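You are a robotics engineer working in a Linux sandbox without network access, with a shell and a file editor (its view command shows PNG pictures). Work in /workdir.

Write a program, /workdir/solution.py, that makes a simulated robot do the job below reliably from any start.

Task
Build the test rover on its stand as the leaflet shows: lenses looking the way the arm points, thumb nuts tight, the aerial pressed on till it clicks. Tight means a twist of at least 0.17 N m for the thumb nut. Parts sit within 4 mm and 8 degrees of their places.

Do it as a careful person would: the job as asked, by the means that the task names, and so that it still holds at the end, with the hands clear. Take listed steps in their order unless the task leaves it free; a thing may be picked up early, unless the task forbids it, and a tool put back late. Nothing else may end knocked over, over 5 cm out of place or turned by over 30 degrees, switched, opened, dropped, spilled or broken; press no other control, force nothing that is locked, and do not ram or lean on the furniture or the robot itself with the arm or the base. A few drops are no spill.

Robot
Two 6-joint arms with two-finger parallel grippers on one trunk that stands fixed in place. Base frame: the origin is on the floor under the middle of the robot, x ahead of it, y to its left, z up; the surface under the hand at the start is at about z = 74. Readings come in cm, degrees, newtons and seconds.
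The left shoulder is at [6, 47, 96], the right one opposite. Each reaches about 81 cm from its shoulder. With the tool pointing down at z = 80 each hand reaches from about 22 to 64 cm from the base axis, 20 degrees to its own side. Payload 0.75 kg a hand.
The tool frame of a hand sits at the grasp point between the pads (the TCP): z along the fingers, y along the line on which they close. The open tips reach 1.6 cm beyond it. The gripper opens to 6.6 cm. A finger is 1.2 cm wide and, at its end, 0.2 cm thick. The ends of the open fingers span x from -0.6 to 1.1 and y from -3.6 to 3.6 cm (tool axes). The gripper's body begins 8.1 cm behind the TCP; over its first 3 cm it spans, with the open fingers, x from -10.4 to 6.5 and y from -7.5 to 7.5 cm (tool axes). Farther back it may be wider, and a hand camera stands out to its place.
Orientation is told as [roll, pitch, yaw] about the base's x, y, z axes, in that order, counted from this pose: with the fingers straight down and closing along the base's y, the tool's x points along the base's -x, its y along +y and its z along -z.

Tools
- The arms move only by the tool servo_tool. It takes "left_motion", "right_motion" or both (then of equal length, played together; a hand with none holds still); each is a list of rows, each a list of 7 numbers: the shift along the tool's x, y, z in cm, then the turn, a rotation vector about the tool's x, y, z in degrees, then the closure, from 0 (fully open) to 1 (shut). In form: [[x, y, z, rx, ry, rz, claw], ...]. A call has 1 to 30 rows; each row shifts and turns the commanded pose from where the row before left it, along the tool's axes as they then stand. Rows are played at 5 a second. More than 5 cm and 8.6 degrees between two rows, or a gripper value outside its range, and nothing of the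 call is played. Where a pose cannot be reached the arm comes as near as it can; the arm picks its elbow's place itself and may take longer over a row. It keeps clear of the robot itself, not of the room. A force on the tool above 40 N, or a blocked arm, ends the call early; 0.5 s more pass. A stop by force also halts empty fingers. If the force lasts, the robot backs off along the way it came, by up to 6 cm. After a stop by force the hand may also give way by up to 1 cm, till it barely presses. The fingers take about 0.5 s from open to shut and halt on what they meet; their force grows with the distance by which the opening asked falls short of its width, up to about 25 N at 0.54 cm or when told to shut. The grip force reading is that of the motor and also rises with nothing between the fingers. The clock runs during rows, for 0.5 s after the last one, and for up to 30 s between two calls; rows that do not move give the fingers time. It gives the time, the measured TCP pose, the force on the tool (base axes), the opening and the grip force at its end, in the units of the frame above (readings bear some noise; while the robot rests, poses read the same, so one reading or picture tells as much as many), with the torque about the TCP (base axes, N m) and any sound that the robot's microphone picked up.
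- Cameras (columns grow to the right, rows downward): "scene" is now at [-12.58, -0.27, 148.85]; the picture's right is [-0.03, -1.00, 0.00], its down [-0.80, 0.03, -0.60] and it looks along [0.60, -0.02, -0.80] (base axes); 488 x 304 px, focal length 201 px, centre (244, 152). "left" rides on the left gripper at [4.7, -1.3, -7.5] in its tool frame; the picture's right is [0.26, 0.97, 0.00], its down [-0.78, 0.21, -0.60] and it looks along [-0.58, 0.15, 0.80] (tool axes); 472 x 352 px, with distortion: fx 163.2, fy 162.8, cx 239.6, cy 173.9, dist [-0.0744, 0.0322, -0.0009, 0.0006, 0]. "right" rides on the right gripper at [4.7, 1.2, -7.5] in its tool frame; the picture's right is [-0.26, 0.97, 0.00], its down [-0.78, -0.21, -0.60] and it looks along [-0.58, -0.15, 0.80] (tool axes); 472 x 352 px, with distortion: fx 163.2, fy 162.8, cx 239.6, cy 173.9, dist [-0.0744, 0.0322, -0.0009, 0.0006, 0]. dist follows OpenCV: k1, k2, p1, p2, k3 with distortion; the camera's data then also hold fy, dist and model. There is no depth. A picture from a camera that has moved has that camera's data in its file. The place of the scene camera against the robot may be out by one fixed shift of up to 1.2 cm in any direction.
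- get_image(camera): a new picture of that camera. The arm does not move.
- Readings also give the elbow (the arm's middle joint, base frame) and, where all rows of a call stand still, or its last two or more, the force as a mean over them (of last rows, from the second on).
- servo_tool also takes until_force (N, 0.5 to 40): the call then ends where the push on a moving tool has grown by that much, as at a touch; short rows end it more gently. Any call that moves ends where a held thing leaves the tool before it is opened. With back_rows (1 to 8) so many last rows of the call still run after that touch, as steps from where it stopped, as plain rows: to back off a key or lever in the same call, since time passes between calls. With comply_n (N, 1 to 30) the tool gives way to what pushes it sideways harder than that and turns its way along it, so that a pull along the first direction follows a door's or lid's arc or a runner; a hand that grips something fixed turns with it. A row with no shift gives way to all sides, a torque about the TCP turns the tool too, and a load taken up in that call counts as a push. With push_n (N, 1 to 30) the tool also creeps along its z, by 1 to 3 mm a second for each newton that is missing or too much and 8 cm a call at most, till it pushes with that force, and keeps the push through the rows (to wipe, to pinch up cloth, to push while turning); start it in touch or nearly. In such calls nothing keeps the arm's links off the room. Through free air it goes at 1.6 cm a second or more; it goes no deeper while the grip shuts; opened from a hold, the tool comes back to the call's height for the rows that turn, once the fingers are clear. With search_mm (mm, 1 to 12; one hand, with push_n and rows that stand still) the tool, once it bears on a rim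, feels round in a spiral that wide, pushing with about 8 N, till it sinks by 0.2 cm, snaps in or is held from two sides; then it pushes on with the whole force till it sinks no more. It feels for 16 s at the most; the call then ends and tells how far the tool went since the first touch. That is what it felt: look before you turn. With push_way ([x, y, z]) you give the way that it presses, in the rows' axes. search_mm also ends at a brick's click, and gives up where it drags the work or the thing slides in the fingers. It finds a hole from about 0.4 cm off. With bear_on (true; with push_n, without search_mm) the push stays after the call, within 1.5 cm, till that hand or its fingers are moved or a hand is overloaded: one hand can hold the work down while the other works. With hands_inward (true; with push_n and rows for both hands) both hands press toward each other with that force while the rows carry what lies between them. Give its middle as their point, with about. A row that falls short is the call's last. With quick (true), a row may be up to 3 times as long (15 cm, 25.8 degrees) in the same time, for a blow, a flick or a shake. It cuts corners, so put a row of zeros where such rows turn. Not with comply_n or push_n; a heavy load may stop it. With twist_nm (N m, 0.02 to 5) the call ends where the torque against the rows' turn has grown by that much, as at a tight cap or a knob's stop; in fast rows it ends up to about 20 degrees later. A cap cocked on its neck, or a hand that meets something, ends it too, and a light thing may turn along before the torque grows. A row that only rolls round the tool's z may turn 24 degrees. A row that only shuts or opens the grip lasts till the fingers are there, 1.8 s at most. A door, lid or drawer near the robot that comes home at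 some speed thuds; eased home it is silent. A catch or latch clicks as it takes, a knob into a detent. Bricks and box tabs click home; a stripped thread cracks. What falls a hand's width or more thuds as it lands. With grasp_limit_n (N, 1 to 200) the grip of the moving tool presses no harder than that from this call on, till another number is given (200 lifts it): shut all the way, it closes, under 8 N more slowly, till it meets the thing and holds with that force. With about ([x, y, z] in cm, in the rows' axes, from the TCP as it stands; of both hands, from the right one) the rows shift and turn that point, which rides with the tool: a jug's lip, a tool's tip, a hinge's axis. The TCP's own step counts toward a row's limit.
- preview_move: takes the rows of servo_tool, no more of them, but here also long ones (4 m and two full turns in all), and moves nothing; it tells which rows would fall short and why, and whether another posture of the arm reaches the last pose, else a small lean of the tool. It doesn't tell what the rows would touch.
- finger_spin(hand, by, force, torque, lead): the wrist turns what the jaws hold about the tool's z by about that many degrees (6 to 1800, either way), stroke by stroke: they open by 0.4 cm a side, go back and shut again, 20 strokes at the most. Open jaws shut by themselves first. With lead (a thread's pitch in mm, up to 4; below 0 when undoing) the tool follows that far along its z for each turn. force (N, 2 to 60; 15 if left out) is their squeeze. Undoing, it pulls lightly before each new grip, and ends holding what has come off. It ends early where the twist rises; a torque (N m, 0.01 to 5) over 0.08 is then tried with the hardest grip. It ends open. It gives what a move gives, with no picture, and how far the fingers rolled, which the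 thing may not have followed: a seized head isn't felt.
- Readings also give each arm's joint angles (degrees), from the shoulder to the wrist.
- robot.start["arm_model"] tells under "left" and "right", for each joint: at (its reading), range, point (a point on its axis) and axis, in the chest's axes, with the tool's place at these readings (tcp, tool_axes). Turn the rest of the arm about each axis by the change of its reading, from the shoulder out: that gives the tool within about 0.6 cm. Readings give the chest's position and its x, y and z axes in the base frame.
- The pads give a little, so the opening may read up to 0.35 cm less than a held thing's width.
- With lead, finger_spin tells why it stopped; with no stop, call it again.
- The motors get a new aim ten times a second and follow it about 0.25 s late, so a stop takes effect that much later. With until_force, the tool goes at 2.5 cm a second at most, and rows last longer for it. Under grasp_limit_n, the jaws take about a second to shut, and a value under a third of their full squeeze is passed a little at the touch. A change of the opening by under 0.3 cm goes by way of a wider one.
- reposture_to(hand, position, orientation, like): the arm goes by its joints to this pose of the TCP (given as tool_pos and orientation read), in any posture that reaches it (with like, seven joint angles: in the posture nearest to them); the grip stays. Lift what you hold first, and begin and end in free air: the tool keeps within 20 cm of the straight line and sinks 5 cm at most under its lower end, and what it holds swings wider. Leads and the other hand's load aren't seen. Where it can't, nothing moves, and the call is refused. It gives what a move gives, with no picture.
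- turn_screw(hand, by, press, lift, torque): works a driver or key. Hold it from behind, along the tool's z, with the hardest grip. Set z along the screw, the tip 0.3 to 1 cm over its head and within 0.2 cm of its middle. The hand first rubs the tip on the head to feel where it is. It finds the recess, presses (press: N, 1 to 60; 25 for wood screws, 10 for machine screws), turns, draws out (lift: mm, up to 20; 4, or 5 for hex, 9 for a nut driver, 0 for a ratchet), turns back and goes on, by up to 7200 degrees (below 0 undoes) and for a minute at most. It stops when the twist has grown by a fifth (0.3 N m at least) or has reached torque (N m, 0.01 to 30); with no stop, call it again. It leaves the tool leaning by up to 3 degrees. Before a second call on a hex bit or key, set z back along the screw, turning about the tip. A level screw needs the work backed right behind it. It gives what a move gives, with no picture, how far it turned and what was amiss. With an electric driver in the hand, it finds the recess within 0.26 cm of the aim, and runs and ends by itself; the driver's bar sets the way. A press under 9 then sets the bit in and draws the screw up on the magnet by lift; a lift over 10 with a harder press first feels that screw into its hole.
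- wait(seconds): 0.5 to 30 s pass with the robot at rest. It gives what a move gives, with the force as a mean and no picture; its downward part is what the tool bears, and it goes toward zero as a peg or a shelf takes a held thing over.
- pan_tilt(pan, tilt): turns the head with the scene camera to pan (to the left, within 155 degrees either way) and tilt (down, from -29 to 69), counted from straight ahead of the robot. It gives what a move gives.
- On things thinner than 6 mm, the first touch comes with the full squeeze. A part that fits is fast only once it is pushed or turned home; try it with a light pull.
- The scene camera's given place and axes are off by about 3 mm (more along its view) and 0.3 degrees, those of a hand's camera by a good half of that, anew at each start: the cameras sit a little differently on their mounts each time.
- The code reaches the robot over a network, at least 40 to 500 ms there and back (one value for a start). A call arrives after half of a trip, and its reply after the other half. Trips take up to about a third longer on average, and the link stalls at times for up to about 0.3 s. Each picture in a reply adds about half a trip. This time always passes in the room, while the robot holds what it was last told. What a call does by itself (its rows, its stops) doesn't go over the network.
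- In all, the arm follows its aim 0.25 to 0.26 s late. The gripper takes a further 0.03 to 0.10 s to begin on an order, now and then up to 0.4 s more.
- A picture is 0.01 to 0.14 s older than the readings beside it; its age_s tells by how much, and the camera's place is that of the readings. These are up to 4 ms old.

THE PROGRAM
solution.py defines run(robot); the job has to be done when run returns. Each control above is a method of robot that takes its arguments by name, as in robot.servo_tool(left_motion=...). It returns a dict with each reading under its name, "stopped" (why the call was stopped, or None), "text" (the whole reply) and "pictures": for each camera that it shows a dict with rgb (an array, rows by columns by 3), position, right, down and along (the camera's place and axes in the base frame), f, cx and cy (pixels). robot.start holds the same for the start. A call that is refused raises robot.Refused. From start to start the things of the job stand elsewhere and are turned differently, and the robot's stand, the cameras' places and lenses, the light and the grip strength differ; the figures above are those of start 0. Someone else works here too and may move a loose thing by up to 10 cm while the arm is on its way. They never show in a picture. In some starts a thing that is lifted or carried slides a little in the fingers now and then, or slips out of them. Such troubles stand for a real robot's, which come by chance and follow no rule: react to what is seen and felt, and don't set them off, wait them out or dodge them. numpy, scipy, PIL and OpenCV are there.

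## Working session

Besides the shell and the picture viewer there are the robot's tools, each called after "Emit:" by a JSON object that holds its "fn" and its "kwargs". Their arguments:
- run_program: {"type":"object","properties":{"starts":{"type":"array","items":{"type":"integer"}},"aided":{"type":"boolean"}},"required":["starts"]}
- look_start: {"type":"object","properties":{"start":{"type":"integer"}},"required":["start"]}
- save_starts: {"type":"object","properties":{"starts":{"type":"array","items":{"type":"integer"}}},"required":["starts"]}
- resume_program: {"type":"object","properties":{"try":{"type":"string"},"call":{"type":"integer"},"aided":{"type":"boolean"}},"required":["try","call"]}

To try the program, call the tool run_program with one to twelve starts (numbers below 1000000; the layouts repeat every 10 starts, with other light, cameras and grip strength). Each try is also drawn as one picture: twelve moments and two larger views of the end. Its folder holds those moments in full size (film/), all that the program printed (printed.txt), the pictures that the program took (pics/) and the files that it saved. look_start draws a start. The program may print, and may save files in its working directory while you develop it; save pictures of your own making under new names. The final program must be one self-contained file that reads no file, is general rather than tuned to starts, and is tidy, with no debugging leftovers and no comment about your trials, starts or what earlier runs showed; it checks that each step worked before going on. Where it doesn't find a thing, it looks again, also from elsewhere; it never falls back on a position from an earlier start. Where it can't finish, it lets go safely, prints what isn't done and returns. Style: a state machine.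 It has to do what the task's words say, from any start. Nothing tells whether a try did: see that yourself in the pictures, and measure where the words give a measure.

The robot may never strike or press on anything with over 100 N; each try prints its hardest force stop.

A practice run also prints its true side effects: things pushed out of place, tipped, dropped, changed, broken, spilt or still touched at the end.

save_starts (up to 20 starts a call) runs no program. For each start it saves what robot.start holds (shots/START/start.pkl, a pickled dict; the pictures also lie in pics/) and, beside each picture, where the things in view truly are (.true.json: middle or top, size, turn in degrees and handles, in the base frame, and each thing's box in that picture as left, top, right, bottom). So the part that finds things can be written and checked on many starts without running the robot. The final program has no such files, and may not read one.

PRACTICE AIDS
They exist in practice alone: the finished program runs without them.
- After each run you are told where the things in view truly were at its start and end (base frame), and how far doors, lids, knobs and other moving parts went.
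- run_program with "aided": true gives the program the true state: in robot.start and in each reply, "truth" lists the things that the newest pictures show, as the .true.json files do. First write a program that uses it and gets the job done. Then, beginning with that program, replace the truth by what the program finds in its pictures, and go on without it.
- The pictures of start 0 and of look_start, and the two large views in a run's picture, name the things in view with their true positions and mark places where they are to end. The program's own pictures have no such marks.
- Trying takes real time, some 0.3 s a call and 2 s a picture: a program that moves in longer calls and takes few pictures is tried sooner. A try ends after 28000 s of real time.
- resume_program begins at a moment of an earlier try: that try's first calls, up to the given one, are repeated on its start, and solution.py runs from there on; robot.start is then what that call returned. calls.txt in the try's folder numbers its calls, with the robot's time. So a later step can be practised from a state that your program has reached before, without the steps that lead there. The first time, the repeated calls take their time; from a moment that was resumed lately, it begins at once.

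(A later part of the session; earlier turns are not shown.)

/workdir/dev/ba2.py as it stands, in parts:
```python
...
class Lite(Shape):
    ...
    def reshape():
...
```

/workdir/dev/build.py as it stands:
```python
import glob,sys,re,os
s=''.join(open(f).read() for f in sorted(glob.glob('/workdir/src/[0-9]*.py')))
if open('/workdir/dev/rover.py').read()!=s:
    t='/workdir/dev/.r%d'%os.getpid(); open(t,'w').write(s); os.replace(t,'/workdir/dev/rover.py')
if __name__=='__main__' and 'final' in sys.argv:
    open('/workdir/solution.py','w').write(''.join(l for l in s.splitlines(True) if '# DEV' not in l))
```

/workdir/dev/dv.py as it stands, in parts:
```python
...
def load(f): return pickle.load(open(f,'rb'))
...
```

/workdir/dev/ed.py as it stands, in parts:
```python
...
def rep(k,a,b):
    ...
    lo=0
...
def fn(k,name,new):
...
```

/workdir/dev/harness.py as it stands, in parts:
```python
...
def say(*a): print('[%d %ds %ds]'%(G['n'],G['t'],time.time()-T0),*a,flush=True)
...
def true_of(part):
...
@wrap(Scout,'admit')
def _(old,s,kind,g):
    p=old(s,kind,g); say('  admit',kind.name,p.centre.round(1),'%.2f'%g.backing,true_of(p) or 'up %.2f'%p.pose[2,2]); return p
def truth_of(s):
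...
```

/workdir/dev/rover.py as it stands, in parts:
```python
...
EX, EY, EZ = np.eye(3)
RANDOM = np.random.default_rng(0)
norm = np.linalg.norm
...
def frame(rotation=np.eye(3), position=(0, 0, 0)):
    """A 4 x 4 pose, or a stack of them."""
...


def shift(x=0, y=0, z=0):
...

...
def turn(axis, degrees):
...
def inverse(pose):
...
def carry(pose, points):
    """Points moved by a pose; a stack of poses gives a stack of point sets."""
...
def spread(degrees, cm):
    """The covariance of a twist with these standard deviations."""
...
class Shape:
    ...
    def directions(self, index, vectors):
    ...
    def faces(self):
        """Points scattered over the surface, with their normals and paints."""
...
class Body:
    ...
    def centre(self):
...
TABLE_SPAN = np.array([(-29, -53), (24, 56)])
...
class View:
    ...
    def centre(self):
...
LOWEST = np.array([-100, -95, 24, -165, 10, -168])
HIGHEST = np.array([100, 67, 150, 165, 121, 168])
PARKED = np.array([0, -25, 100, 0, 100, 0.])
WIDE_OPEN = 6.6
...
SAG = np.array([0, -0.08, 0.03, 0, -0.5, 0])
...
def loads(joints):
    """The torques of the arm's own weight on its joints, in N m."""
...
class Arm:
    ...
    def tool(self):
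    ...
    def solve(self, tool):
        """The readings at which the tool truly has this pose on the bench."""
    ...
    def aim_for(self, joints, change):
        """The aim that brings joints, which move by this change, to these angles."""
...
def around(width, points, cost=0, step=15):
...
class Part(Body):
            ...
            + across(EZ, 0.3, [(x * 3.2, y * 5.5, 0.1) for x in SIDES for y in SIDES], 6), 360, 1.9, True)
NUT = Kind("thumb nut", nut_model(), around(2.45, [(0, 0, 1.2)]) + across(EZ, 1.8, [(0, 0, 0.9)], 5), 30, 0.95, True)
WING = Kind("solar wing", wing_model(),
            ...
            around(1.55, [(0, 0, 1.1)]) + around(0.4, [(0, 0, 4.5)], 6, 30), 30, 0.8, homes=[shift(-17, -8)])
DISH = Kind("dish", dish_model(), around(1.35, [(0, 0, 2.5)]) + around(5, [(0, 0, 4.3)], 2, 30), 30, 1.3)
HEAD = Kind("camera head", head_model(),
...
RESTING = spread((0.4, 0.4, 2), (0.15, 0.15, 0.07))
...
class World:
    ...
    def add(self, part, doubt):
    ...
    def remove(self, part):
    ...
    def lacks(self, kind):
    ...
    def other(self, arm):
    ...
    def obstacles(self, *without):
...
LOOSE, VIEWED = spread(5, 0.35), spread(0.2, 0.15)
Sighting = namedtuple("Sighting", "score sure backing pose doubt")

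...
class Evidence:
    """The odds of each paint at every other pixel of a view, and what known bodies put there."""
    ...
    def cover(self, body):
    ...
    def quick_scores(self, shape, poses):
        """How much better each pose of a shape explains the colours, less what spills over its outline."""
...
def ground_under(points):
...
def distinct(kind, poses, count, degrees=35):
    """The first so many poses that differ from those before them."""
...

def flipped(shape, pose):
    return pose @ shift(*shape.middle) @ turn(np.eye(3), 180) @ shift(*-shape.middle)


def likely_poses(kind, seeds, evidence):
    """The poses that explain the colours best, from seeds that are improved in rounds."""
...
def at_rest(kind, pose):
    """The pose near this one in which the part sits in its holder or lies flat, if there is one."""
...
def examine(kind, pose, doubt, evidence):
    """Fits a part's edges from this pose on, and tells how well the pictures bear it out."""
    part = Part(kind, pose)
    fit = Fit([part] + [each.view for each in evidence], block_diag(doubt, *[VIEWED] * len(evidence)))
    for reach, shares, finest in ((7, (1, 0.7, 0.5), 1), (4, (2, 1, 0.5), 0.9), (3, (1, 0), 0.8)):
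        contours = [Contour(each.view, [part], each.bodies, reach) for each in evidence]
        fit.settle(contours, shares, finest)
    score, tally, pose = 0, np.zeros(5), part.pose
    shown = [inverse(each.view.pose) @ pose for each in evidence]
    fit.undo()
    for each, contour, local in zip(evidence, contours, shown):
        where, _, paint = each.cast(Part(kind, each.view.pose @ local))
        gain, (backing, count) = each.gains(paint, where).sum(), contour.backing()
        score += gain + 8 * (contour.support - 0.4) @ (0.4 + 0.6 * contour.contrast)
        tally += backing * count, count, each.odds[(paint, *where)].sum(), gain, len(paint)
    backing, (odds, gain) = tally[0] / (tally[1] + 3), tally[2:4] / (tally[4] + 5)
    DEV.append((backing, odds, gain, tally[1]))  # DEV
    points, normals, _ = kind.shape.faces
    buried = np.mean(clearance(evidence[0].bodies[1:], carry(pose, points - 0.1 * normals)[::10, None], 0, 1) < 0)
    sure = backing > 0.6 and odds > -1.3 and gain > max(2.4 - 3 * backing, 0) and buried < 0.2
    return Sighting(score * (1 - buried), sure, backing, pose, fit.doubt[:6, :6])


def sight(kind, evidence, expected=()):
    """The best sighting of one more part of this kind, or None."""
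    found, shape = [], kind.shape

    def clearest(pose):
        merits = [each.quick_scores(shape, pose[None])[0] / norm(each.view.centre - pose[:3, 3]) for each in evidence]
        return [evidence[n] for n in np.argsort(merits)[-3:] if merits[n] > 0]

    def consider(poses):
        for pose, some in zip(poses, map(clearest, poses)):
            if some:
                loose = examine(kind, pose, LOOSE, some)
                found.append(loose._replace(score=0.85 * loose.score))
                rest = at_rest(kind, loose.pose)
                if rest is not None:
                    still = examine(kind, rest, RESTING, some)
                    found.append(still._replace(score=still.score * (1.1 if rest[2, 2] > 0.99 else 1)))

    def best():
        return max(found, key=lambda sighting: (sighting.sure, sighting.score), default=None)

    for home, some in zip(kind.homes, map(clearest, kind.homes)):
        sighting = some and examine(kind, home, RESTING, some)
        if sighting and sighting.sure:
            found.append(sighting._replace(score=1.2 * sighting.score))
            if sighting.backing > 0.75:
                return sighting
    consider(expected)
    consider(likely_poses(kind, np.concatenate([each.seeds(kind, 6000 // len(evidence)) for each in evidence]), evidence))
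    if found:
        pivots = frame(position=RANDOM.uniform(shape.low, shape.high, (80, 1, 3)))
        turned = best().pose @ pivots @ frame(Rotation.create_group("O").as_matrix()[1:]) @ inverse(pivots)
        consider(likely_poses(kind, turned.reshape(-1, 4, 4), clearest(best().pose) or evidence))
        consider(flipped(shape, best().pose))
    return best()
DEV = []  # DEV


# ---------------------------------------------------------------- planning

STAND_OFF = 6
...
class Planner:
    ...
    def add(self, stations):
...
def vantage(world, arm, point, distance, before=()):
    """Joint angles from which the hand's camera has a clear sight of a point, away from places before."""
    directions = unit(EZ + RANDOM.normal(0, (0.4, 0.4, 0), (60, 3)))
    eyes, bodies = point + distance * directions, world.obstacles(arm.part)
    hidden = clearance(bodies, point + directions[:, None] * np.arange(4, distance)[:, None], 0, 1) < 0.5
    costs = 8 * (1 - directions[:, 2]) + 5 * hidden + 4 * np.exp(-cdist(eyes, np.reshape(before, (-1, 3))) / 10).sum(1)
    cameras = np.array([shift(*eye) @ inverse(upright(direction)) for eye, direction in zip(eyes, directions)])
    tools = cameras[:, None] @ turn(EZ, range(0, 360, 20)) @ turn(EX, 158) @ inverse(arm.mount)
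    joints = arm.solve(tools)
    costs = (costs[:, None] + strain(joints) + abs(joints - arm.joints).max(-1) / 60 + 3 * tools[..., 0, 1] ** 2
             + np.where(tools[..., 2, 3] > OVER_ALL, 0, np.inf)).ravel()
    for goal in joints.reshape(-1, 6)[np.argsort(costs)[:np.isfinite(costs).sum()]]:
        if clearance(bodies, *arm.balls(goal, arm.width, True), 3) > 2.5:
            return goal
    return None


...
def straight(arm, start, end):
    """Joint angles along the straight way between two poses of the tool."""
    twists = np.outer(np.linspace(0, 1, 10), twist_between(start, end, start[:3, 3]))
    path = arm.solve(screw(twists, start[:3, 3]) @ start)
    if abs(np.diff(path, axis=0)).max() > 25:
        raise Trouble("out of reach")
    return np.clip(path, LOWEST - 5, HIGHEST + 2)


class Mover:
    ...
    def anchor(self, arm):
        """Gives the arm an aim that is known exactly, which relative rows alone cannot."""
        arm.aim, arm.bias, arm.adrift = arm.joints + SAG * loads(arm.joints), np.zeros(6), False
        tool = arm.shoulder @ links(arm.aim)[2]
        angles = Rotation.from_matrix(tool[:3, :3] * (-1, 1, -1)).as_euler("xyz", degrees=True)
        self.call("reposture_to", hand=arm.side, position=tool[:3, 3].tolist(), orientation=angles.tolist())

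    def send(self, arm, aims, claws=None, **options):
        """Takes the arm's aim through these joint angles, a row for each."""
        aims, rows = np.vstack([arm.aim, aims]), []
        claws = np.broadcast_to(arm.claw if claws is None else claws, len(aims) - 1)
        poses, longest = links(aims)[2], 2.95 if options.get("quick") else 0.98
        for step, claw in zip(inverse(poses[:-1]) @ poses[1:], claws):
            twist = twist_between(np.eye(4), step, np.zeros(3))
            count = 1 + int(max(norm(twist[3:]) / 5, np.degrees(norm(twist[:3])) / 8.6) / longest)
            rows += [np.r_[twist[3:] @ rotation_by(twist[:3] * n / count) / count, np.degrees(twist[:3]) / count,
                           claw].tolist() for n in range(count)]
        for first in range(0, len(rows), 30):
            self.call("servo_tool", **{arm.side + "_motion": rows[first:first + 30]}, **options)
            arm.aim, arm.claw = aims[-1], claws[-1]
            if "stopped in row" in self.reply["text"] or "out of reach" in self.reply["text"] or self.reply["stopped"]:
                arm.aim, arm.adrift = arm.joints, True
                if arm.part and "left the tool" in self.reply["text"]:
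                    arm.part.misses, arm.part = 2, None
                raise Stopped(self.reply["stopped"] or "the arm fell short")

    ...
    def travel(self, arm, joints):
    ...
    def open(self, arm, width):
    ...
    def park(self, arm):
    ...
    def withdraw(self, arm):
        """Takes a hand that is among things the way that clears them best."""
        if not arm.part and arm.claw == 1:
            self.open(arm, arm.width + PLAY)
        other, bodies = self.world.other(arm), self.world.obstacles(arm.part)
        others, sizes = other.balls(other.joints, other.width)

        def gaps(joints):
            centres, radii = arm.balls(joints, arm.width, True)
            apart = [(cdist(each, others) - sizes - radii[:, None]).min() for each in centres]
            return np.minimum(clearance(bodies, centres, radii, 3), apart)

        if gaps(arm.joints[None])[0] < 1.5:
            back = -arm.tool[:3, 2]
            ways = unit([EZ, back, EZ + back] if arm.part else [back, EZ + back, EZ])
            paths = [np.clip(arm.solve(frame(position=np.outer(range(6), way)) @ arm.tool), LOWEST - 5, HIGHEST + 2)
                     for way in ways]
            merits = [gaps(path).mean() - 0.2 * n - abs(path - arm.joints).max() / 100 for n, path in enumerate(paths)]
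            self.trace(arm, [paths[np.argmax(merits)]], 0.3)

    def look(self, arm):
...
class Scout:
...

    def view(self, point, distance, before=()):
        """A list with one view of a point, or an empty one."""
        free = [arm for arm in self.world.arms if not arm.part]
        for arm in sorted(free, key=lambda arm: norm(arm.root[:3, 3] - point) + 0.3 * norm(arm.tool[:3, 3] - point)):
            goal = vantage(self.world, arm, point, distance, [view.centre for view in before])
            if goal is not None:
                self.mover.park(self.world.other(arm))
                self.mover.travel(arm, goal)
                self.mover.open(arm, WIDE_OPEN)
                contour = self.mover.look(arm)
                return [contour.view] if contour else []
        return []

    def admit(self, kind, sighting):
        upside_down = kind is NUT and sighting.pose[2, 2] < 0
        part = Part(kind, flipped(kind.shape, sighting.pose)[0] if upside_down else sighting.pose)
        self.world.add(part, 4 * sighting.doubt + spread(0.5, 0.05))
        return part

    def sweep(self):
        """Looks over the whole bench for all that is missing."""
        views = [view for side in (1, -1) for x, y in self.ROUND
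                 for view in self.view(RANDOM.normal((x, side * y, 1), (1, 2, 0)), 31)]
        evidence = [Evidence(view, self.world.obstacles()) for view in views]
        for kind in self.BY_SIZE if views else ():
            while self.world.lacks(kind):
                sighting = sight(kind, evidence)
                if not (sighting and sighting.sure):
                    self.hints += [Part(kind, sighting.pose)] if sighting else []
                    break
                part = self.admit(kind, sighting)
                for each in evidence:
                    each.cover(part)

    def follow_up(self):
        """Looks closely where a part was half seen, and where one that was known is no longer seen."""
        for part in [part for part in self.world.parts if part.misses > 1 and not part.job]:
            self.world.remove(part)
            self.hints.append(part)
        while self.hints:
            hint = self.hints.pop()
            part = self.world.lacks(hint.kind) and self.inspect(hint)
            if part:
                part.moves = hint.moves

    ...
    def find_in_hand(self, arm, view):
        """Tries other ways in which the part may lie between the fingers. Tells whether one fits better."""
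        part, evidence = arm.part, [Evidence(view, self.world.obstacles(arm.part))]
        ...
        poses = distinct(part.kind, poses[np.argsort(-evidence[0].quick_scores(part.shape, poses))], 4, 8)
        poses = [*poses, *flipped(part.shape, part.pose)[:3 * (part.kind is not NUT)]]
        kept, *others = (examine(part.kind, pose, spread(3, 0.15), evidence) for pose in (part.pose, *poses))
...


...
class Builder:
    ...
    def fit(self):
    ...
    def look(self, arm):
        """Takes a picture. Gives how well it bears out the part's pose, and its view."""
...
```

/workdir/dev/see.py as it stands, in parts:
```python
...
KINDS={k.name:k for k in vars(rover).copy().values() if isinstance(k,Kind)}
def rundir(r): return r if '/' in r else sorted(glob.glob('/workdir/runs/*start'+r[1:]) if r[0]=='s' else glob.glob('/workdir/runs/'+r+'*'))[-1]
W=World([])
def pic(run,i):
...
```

View /workdir/tmp/a.png

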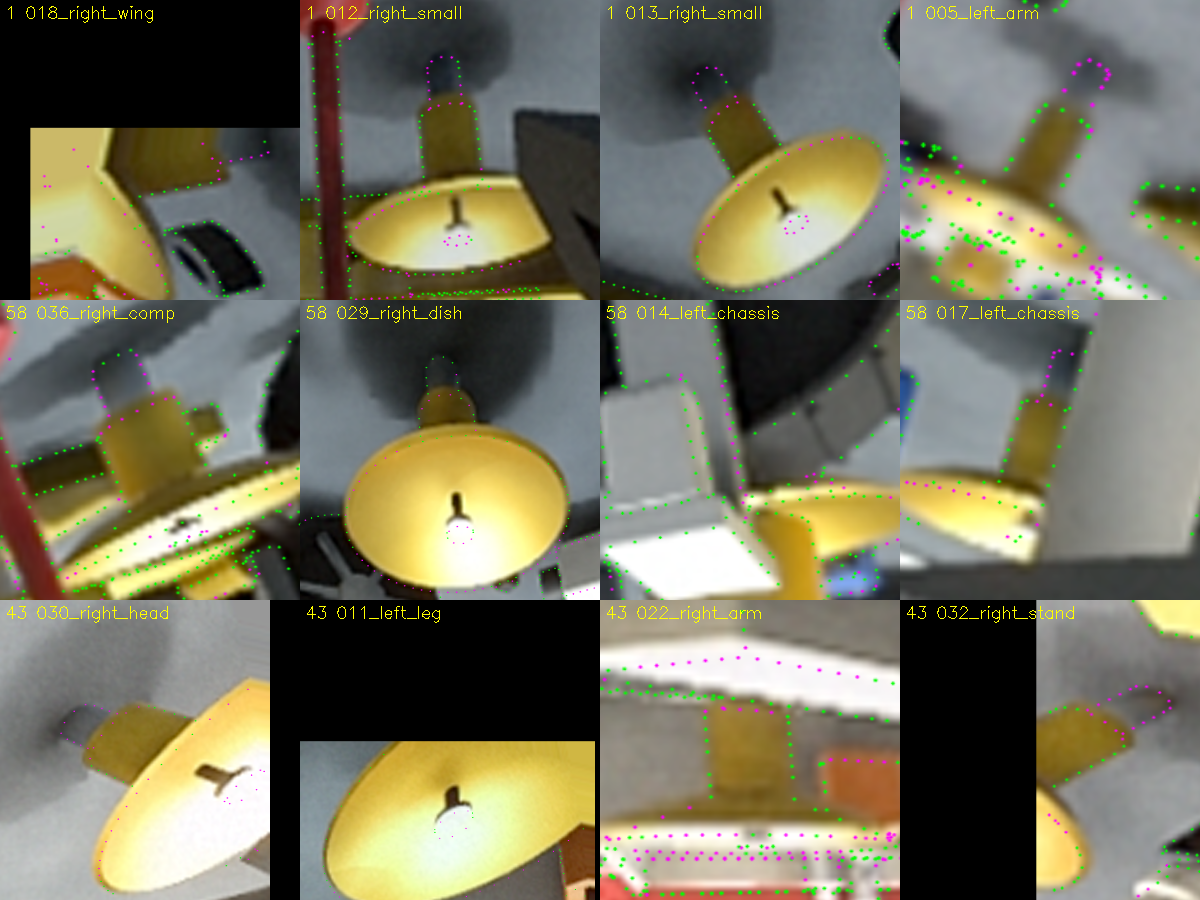

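```bash
cd /workdir/dev; grep -h "heard" ../runs/0*/printed.txt | sed -E 's/.*(heard[^]]*).*/\1/' | sort | uniq -c | sort -rn | head; cat > /tmp/e.py <<'E'
from ed import *
# ---- finder
rep(65,'"score sure backing pose doubt"','"score sure backing pose doubt evidence"')
rep(65,"pose, fit.doubt[:6, :6])","pose, fit.doubt[:6, :6], evidence)")
fn(65,'flipped','''
def flipped(shape, pose):
    middle = shape.faces[0].mean(0)
    return pose @ shift(*middle) @ turn(np.eye(3), 180) @ shift(*-middle)
''')
fn(65,'sight','''
def sight(kind, evidence, expected=()):
    """The best sighting of one more part of this kind, or None."""
    found, shape = [], kind.shape

    def clearest(pose):
        merits = [each.quick_scores(shape, pose[None])[0] / norm(each.view.centre - pose[:3, 3]) for each in evidence]
        return [evidence[n] for n in np.argsort(merits)[-3:] if merits[n] > 0]

    def note(sighting, credit):
        credit *= np.interp(sighting.pose[2, 2], (-1, -0.3, 0.9, 1), (0.92, 1, 1, 1.05))
        found.append(sighting._replace(score=credit * sighting.score))

    def consider(poses, views=None):
        for pose in poses:
            some = views or clearest(pose)
            if some:
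                note(examine(kind, pose, LOOSE, some), 0.92)
                rest = at_rest(kind, found[-1].pose)
                if rest is not None:
                    note(examine(kind, rest, RESTING, some), 1)

    def best():
        return max(found, key=lambda sighting: (sighting.sure, sighting.score), default=None)

    for home, some in zip(kind.homes, map(clearest, kind.homes)):
        sighting = some and examine(kind, home, RESTING, some)
        if sighting and sighting.sure:
            note(sighting, 1.05)
            if sighting.backing > 0.75:
                return sighting
    consider(expected)
    for again in range(3):
        seeds = np.concatenate([each.seeds(kind, 6000 // len(evidence)) for each in evidence])
        for sighting in found if again == 2 else ():
            seeds = seeds[norm(carry(seeds, shape.middle) - carry(sighting.pose, shape.middle), axis=1) > 5]
        consider(likely_poses(kind, seeds, evidence))
        if found and best().sure:
            break
    if found:
        pivots, views = frame(position=RANDOM.uniform(shape.low, shape.high, (80, 1, 3))), best().evidence
        turned = best().pose @ pivots @ frame(Rotation.create_group("O").as_matrix()[1:]) @ inverse(pivots)
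        consider(likely_poses(kind, turned.reshape(-1, 4, 4), views), views)
        x, y, _ = carry(best().pose, shape.middle)
        standing = frame(position=RANDOM.normal((x, y, -shape.low[2]), (1, 1, 0), (900, 3))) @ turn(EZ, np.arange(900))
        consider(likely_poses(kind, standing @ shift(*-shape.middle[:2]), views)[:2], views)
        consider(flipped(shape, best().pose), views)
    return best()
''')
fn(78,'Scout.admit','''
    def admit(self, kind, sighting):
        part = Part(kind, sighting.pose)
        self.world.add(part, 4 * sighting.doubt + spread(0.5, 0.05))
        return part
''')
# ---- joint ends
rep(50,"HIGHEST = np.array([100, 67, 150, 165, 121, 168])","HIGHEST = np.array([100, 69, 150, 165, 121, 168])\nJOINT_ENDS = LOWEST - 5, np.array([174, 69.9, 177, 174, 125.5, 174])")
rep(75,"return np.clip(path, LOWEST - 5, HIGHEST + 2)","return path")
rep(75,"aims, rows = np.vstack([arm.aim, aims]), []","aims, rows = np.vstack([arm.aim, np.clip(aims, *JOINT_ENDS)]), []")
rep(75,"""paths = [np.clip(arm.solve(frame(position=np.outer(range(6), way)) @ arm.tool), LOWEST - 5, HIGHEST + 2)
                     for way in ways]""","""paths = np.clip(arm.solve(frame(position=ways[:, None] * np.c_[:6]) @ arm.tool), *JOINT_ENDS)""")
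rep(75,"arm.aim, arm.bias, arm.adrift = arm.joints + SAG * loads(arm.joints), np.zeros(6), False",
 "arm.bias, arm.adrift = np.zeros(6), False\n        arm.aim = np.clip(arm.aim_for(arm.joints, 0), *JOINT_ENDS)")
rep(55,"around(2.45, [(0, 0, 1.2)]) + across","around(2.45, [(0, 0, 1.2)]) + around(2.45, [(0, 0, 1.45)], 2)\n           + across")
rep(55,"2, 30), 30, 1.3)","2, 30), 30, 1.3,\n            homes=[shift(-17, -1)])")
E
./py /tmp/e.py; ./py build.py;  (./py tf.py 018 10 14 15 16 > /tmp/o1 2>&1 &  ./py tf.py 019 11 12 > /tmp/o2 2>&1; ./py tf.py 018 19 >> /tmp/o2 2>&1; wait); cat /tmp/o1 /tmp/o2 | sed -E 's/ +/ /g' | cut -c1-140
```

```text
      1 heard: thud', 'stopped in row 9 (left hand): the held thing left the tool; the commanded pose is now the measured one'
      1 heard: thud'
start 10 25s
 MISSING wheel leg [ 0.82 -0.84 0.04 47. ]
 thumb nut [ 7.7 -11.6 0.9] sc 692 [ 0.92 -0.25 2.61 102.71] n20 1.5s est-true [ -4.18 -13.48 -0.01] yaw 31/74 tilt 0/0
start 14 22s
 thumb nut [-24.6 9.3 -0.1] sc 1090 [ 0.97 -0.38 2.69 152.54] n20 1.2s tilt 0
 thumb nut [9.7 3.1 0.9] sc 547 [ 0.94 -0.56 1.82 100.41] n20 1.2s tilt 0
start 15 23s
 MISSING wheel leg [ 0.69 -0.34 0.06 17. ]
 thumb nut [-25.1 25.9 -0.1] sc 1145 [ 0.96 -0.19 2.64 142.14] n19 1.2s tilt 0
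 thumb nut [ 8.2 -4.8 0.9] sc 695 [ 0.92 -0.59 2.23 108.09] n21 1.6s tilt 0
start 16 21s
 thumb nut [10.3 0.7 0.9] sc 622 [ 0.97 -0.23 2.37 112.72] n21 1.2s tilt 0
 thumb nut [9.1 9.5 0.9] sc 542 [ 0.92 -0.34 2.06 95.33] n21 1.1s tilt 0
start 11 28s
 thumb nut [-0.8 46.9 -0.1] sc 716 [ 0.98 -0.16 2.64 117.12] n22 2.2s est-true [-8.96 38.64 -1.02] yaw 121/86 tilt 0/0
 thumb nut [ 3.4 30.9 1.4] sc 162 [ 0.61 -0.31 1.97 35. ] n22 2.8s est-true [-4.82 22.6 0.54] yaw 73/86 tilt 90/0
start 12 22s
 thumb nut [-23.2 20.1 -0.1] sc 982 [ 0.91 -0.25 3.06 98.86] n13 1.1s tilt 113
 thumb nut [9.2 2.3 0.9] sc 854 [ 0.95 -0.11 2.62 118.06] n21 1.2s tilt 0
start 19 21s
 thumb nut [-7.6 14.2 0.9] sc 630 [ 0.95 -0.62 1.31 112.14] n29 3.0s tilt 0
 thumb nut [-12.2 14.6 0.9] sc 571 [ 0.97 -0.78 0.99 117.82] n28 3.1s tilt 0
```

```bash
cd /workdir/dev; cat > /tmp/t.py <<'E'
from see import *
for r in ('019_start11','018_start19','018_start10'):
    run=rundir(r); others=[Part(KINDS[n],T) for n,T in load(run+'/found.pkl') if n!='thumb nut']
    ev=[Evidence(pic(run,i)[0],W.obstacles()+others) for i in range(3,13)]
    g=np.mgrid[-29:14:.6,-53:56:.6].reshape(2,-1).T; P=frame(position=np.c_[g,ground_under(g)]); t=time.time()
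    Q=np.array([e.quick_scores(NUT.shape,P) for e in ev]); sc=Q.sum(0); D=distinct(NUT,P[np.argsort(-sc)[:900]],10)
    print(r,time.time()-t,[(d[:2,3].round(1).tolist(),round(float(sum(e.quick_scores(NUT.shape,d[None])[0] for e in ev)))) for d in D])
    seeds=np.concatenate([e.seeds(NUT,600) for e in ev]); D=likely_poses(NUT,seeds,ev)
    print('   ',[(d[:3,3].round(1).tolist(),round(float(sum(e.quick_scores(NUT.shape,d[None])[0] for e in ev)))) for d in D])
E
./py /tmp/t.py
```

```text
019_start11 0.8345680236816406 [([-0.8, 46.6], 38), ([-0.8, 24.4], 18), ([8.2, 8.2], 17), ([-1.4, 47.2], 14), ([-0.8, 25.6], 13), ([-0.2, 47.2], 9), ([-1.4, 46.0], 8), ([-9.2, 12.4], 5), ([-1.4, 45.4], 5), ([-11.0, 12.4], 4)]
    [([-0.7, 46.9, -1.1], 44), ([-1.3, 46.1, -0.1], 41), ([-0.3, 47.6, -0.4], 36), ([-1.5, 47.3, -0.6], 36)]
018_start19 0.49559688568115234 [([-12.2, 14.8], 29), ([-7.4, 14.2], 24), ([-2.6, 46.6], 11), ([-23.0, 11.2], 9), ([-24.8, 11.2], 8), ([-23.0, 12.4], 7), ([-23.0, 13.6], 7), ([-23.6, 11.8], 6), ([12.4, 36.4], 6), ([-25.4, 11.8], 5)]
    [([-12.1, 14.5, -0.0], 35), ([-8.0, 14.1, 0.4], 29), ([-2.1, 46.9, 0.8], 28), ([-11.3, 14.0, 0.8], 27)]
018_start10 0.5014915466308594 [([7.6, -11.6], 51), ([11.8, 2.2], 40), ([12.4, 1.0], 33), ([13.0, 1.6], 23), ([8.2, -12.2], 18), ([8.2, -11.0], 15), ([12.4, 2.2], 12), ([-1.4, 40.0], 11), ([7.0, -12.2], 11), ([13.0, 0.4], 11)]
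    [([7.7, -11.8, -0.0], 53), ([7.9, -10.9, 0.3], 46), ([12.0, 1.8, -0.1], 43), ([8.4, -11.9, 0.4], 42)]
```

```bash
cd /workdir/dev; cat > /tmp/e.py <<'E'
from ed import *
rep(65,"""    consider(expected)
""","""    consider(expected)
    if kind.round:
        spots = np.mgrid[tuple(slice(*ends, 0.5) for ends in TABLE_SPAN.T)].reshape(2, -1).T
        poses = frame(position=np.c_[spots, ground_under(spots)])
        consider(distinct(kind, poses[np.argsort(-sum(each.quick_scores(shape, poses) for each in evidence))], 4))
""")
rep(70,"costs = 8 * (1 - directions[:, 2]) + 5 * hidden + 4 * np.exp(-cdist(eyes, np.reshape(before, (-1, 3))) / 10).sum(1)",
 "costs = 5 * hidden + (sum(7 * np.exp(-norm(eyes - eye, axis=1) / 14) for eye in before) + 5 * (1 - directions[:, 2]))")
fn(78,'Scout.view','''
    def view(self, point, distance, before=()):
        """A list with one view of a point, or an empty one."""
        def effort(arm):
            return norm(arm.root[:3, 3] - point) + 0.3 * norm(arm.tool[:3, 3] - point)

        for arm in sorted(self.world.arms, key=effort):
            goal = vantage(self.world, arm, point, distance, [view.centre for view in before])
            if goal is not None:
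                self.mover.park(self.world.other(arm))
                self.mover.travel(arm, goal)
                if not arm.part:
                    self.mover.open(arm, WIDE_OPEN)
                contour = self.mover.look(arm)
                return [contour.view] if contour else []
        return []
''')
fn(78,'Scout.follow_up','''
    def follow_up(self):
        """Looks closely where a part was half seen, and where one that was known is no longer seen."""
        self.hints += [part for part in self.world.parts if part.misses > 1 and not part.job]
        while self.hints:
            hint = self.hints.pop()
            if hint in self.world.parts or self.world.lacks(hint.kind):
                self.inspect(hint)
''')
fn(78,'Scout.inspect','''
    def inspect(self, part):
        """Looks afresh, from several sides, for a part near the place that it had. Tells whether it is found."""
        if part in self.world.parts:
            self.world.remove(part)
        views, evidence, sighting = [], [], None
        for distance in (24, 25, 27, 33):
            near = sighting and sighting.sure
            views += self.view(carry(sighting.pose if near else part.pose, part.shape.middle), distance, views)
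            evidence += [Evidence(view, self.world.obstacles()) for view in views[len(evidence):]]
            if len(views) > 1:
                sighting = sight(part.kind, evidence, [part.pose])
                if sighting and sighting.sure and (near or sighting.backing > 0.8 and sighting.pose[2, 2] > 0.9):
                    break
        if sighting and sighting.sure:
            self.admit(part, sighting)
        return part in self.world.parts
''')
fn(78,'Scout.admit','''
    def admit(self, part, sighting):
        part.pose, part.misses = sighting.pose, 0
        self.world.add(part, 4 * sighting.doubt + spread(0.5, 0.05))
''')
rep(78,"""                part = self.admit(kind, sighting)
                for each in evidence:
                    each.cover(part)""","""                self.admit(Part(kind, None), sighting)
                for each in evidence:
                    each.cover(self.world.parts[-1])""")
rep(78,"[*poses, *flipped(part.shape, part.pose)[:3 * (part.kind is not NUT)]]","[*poses, *flipped(part.shape, part.pose)]")
rep('harness',"""def _(old,s,kind,g):
    p=old(s,kind,g); say('  admit',kind.name,p.centre.round(1),'%.2f'%g.backing,true_of(p) or 'up %.2f'%p.pose[2,2]); return p""",
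"""def _(old,s,p,g):
    old(s,p,g); say('  admit',p.name,p.centre.round(1),'%.2f'%g.backing,true_of(p) or 'up %.2f'%p.pose[2,2])""")
E
./py /tmp/e.py; ./py build.py; (./py tf.py 019 11 12 > /tmp/o2 2>&1 & ./py tf.py 018 19 > /tmp/o1 2>&1; wait); cat /tmp/o1 /tmp/o2 | sed -E 's/ +/ /g' | cut -c1-140; grep -B2 -A3 -h "heard" ../runs/0*/printed.txt | cut -c1-250 | head -20
```

```text
start 19 28s
 thumb nut [-7.5 14.3 0.9] sc 631 [ 0.94 -0.61 1.33 112.41] n26 3.5s tilt 0
 thumb nut [-12.2 14.6 0.9] sc 557 [ 0.97 -0.79 0.97 114.46] n26 3.7s tilt 0
start 11 29s
 thumb nut [-0.7 47. -0.1] sc 724 [ 0.97 -0.17 2.63 121.55] n28 3.8s est-true [-8.94 38.68 -1.03] yaw 180/86 tilt 0/0
start 12 34s
 thumb nut [-23.1 20.2 0.1] sc 937 [ 0.91 -0.38 2.85 99.72] n21 3.9s tilt 158
 thumb nut [9.2 2.3 0.9] sc 852 [ 0.95 -0.11 2.62 117.83] n30 4.2s tilt 0
[28 37s 38s] FIT wheel leg (-7.8, 5.53)
[29 40s 41s] STOPPED stopped in row 9 (left hand): the held thing left the tool; the commanded pose is now the measured one
[29 40s 41s] TEXT ['heard: thud', 'stopped in row 9 (left hand): the held thing left the tool; the commanded pose is now the measured one']
[29 40s 41s] TROUBLE stopped in row 9 (left hand): the held thing left the tool; the commanded pose is now the measured one
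[32 44s 44s]     slide l err [ 0.4  -0.4   0.2  -0.24  0.08  0.34] F[4 1 0] M[ 0.04  0.06 -0.03] 
[33 44s 44s]     look 8 left 0.68 cam 0.2 0.18 0.27/63 moved [-1.    1.   -1.5   0.15 -0.09 -0.03] est-true [-1.62  2.47 17.31] yaw -175/90 tilt 16/0
--
[113 220s 307s] TEXT ['the left wrist leant on something, up to 4 N']
[113 220s 307s]     slide l err [ 79.1  -20.5   13.6   -8.03   5.75   0.36] F[ 0  0 -4] M[-0.13 -0.03 -0.04] 
[114 222s 308s] TEXT ['heard: thud']
[115 223s 310s]     slide r err [-0.3  -0.   -0.1   0.09 -0.04 -0.16] F[-4 -6 -3] M[ 0.09 -0.02  0.04] 
[116 227s 312s]     travel left [  0 -25 100   0 100 -82] dq [ 2.75 -0.88  1.62 -1.98 -0.27  2.09]
[117 231s 316s]     travel right [41 33 68 17 78 29] dq [-0.18  0.3   0.04  0.16 -0.07 -0.34]
```

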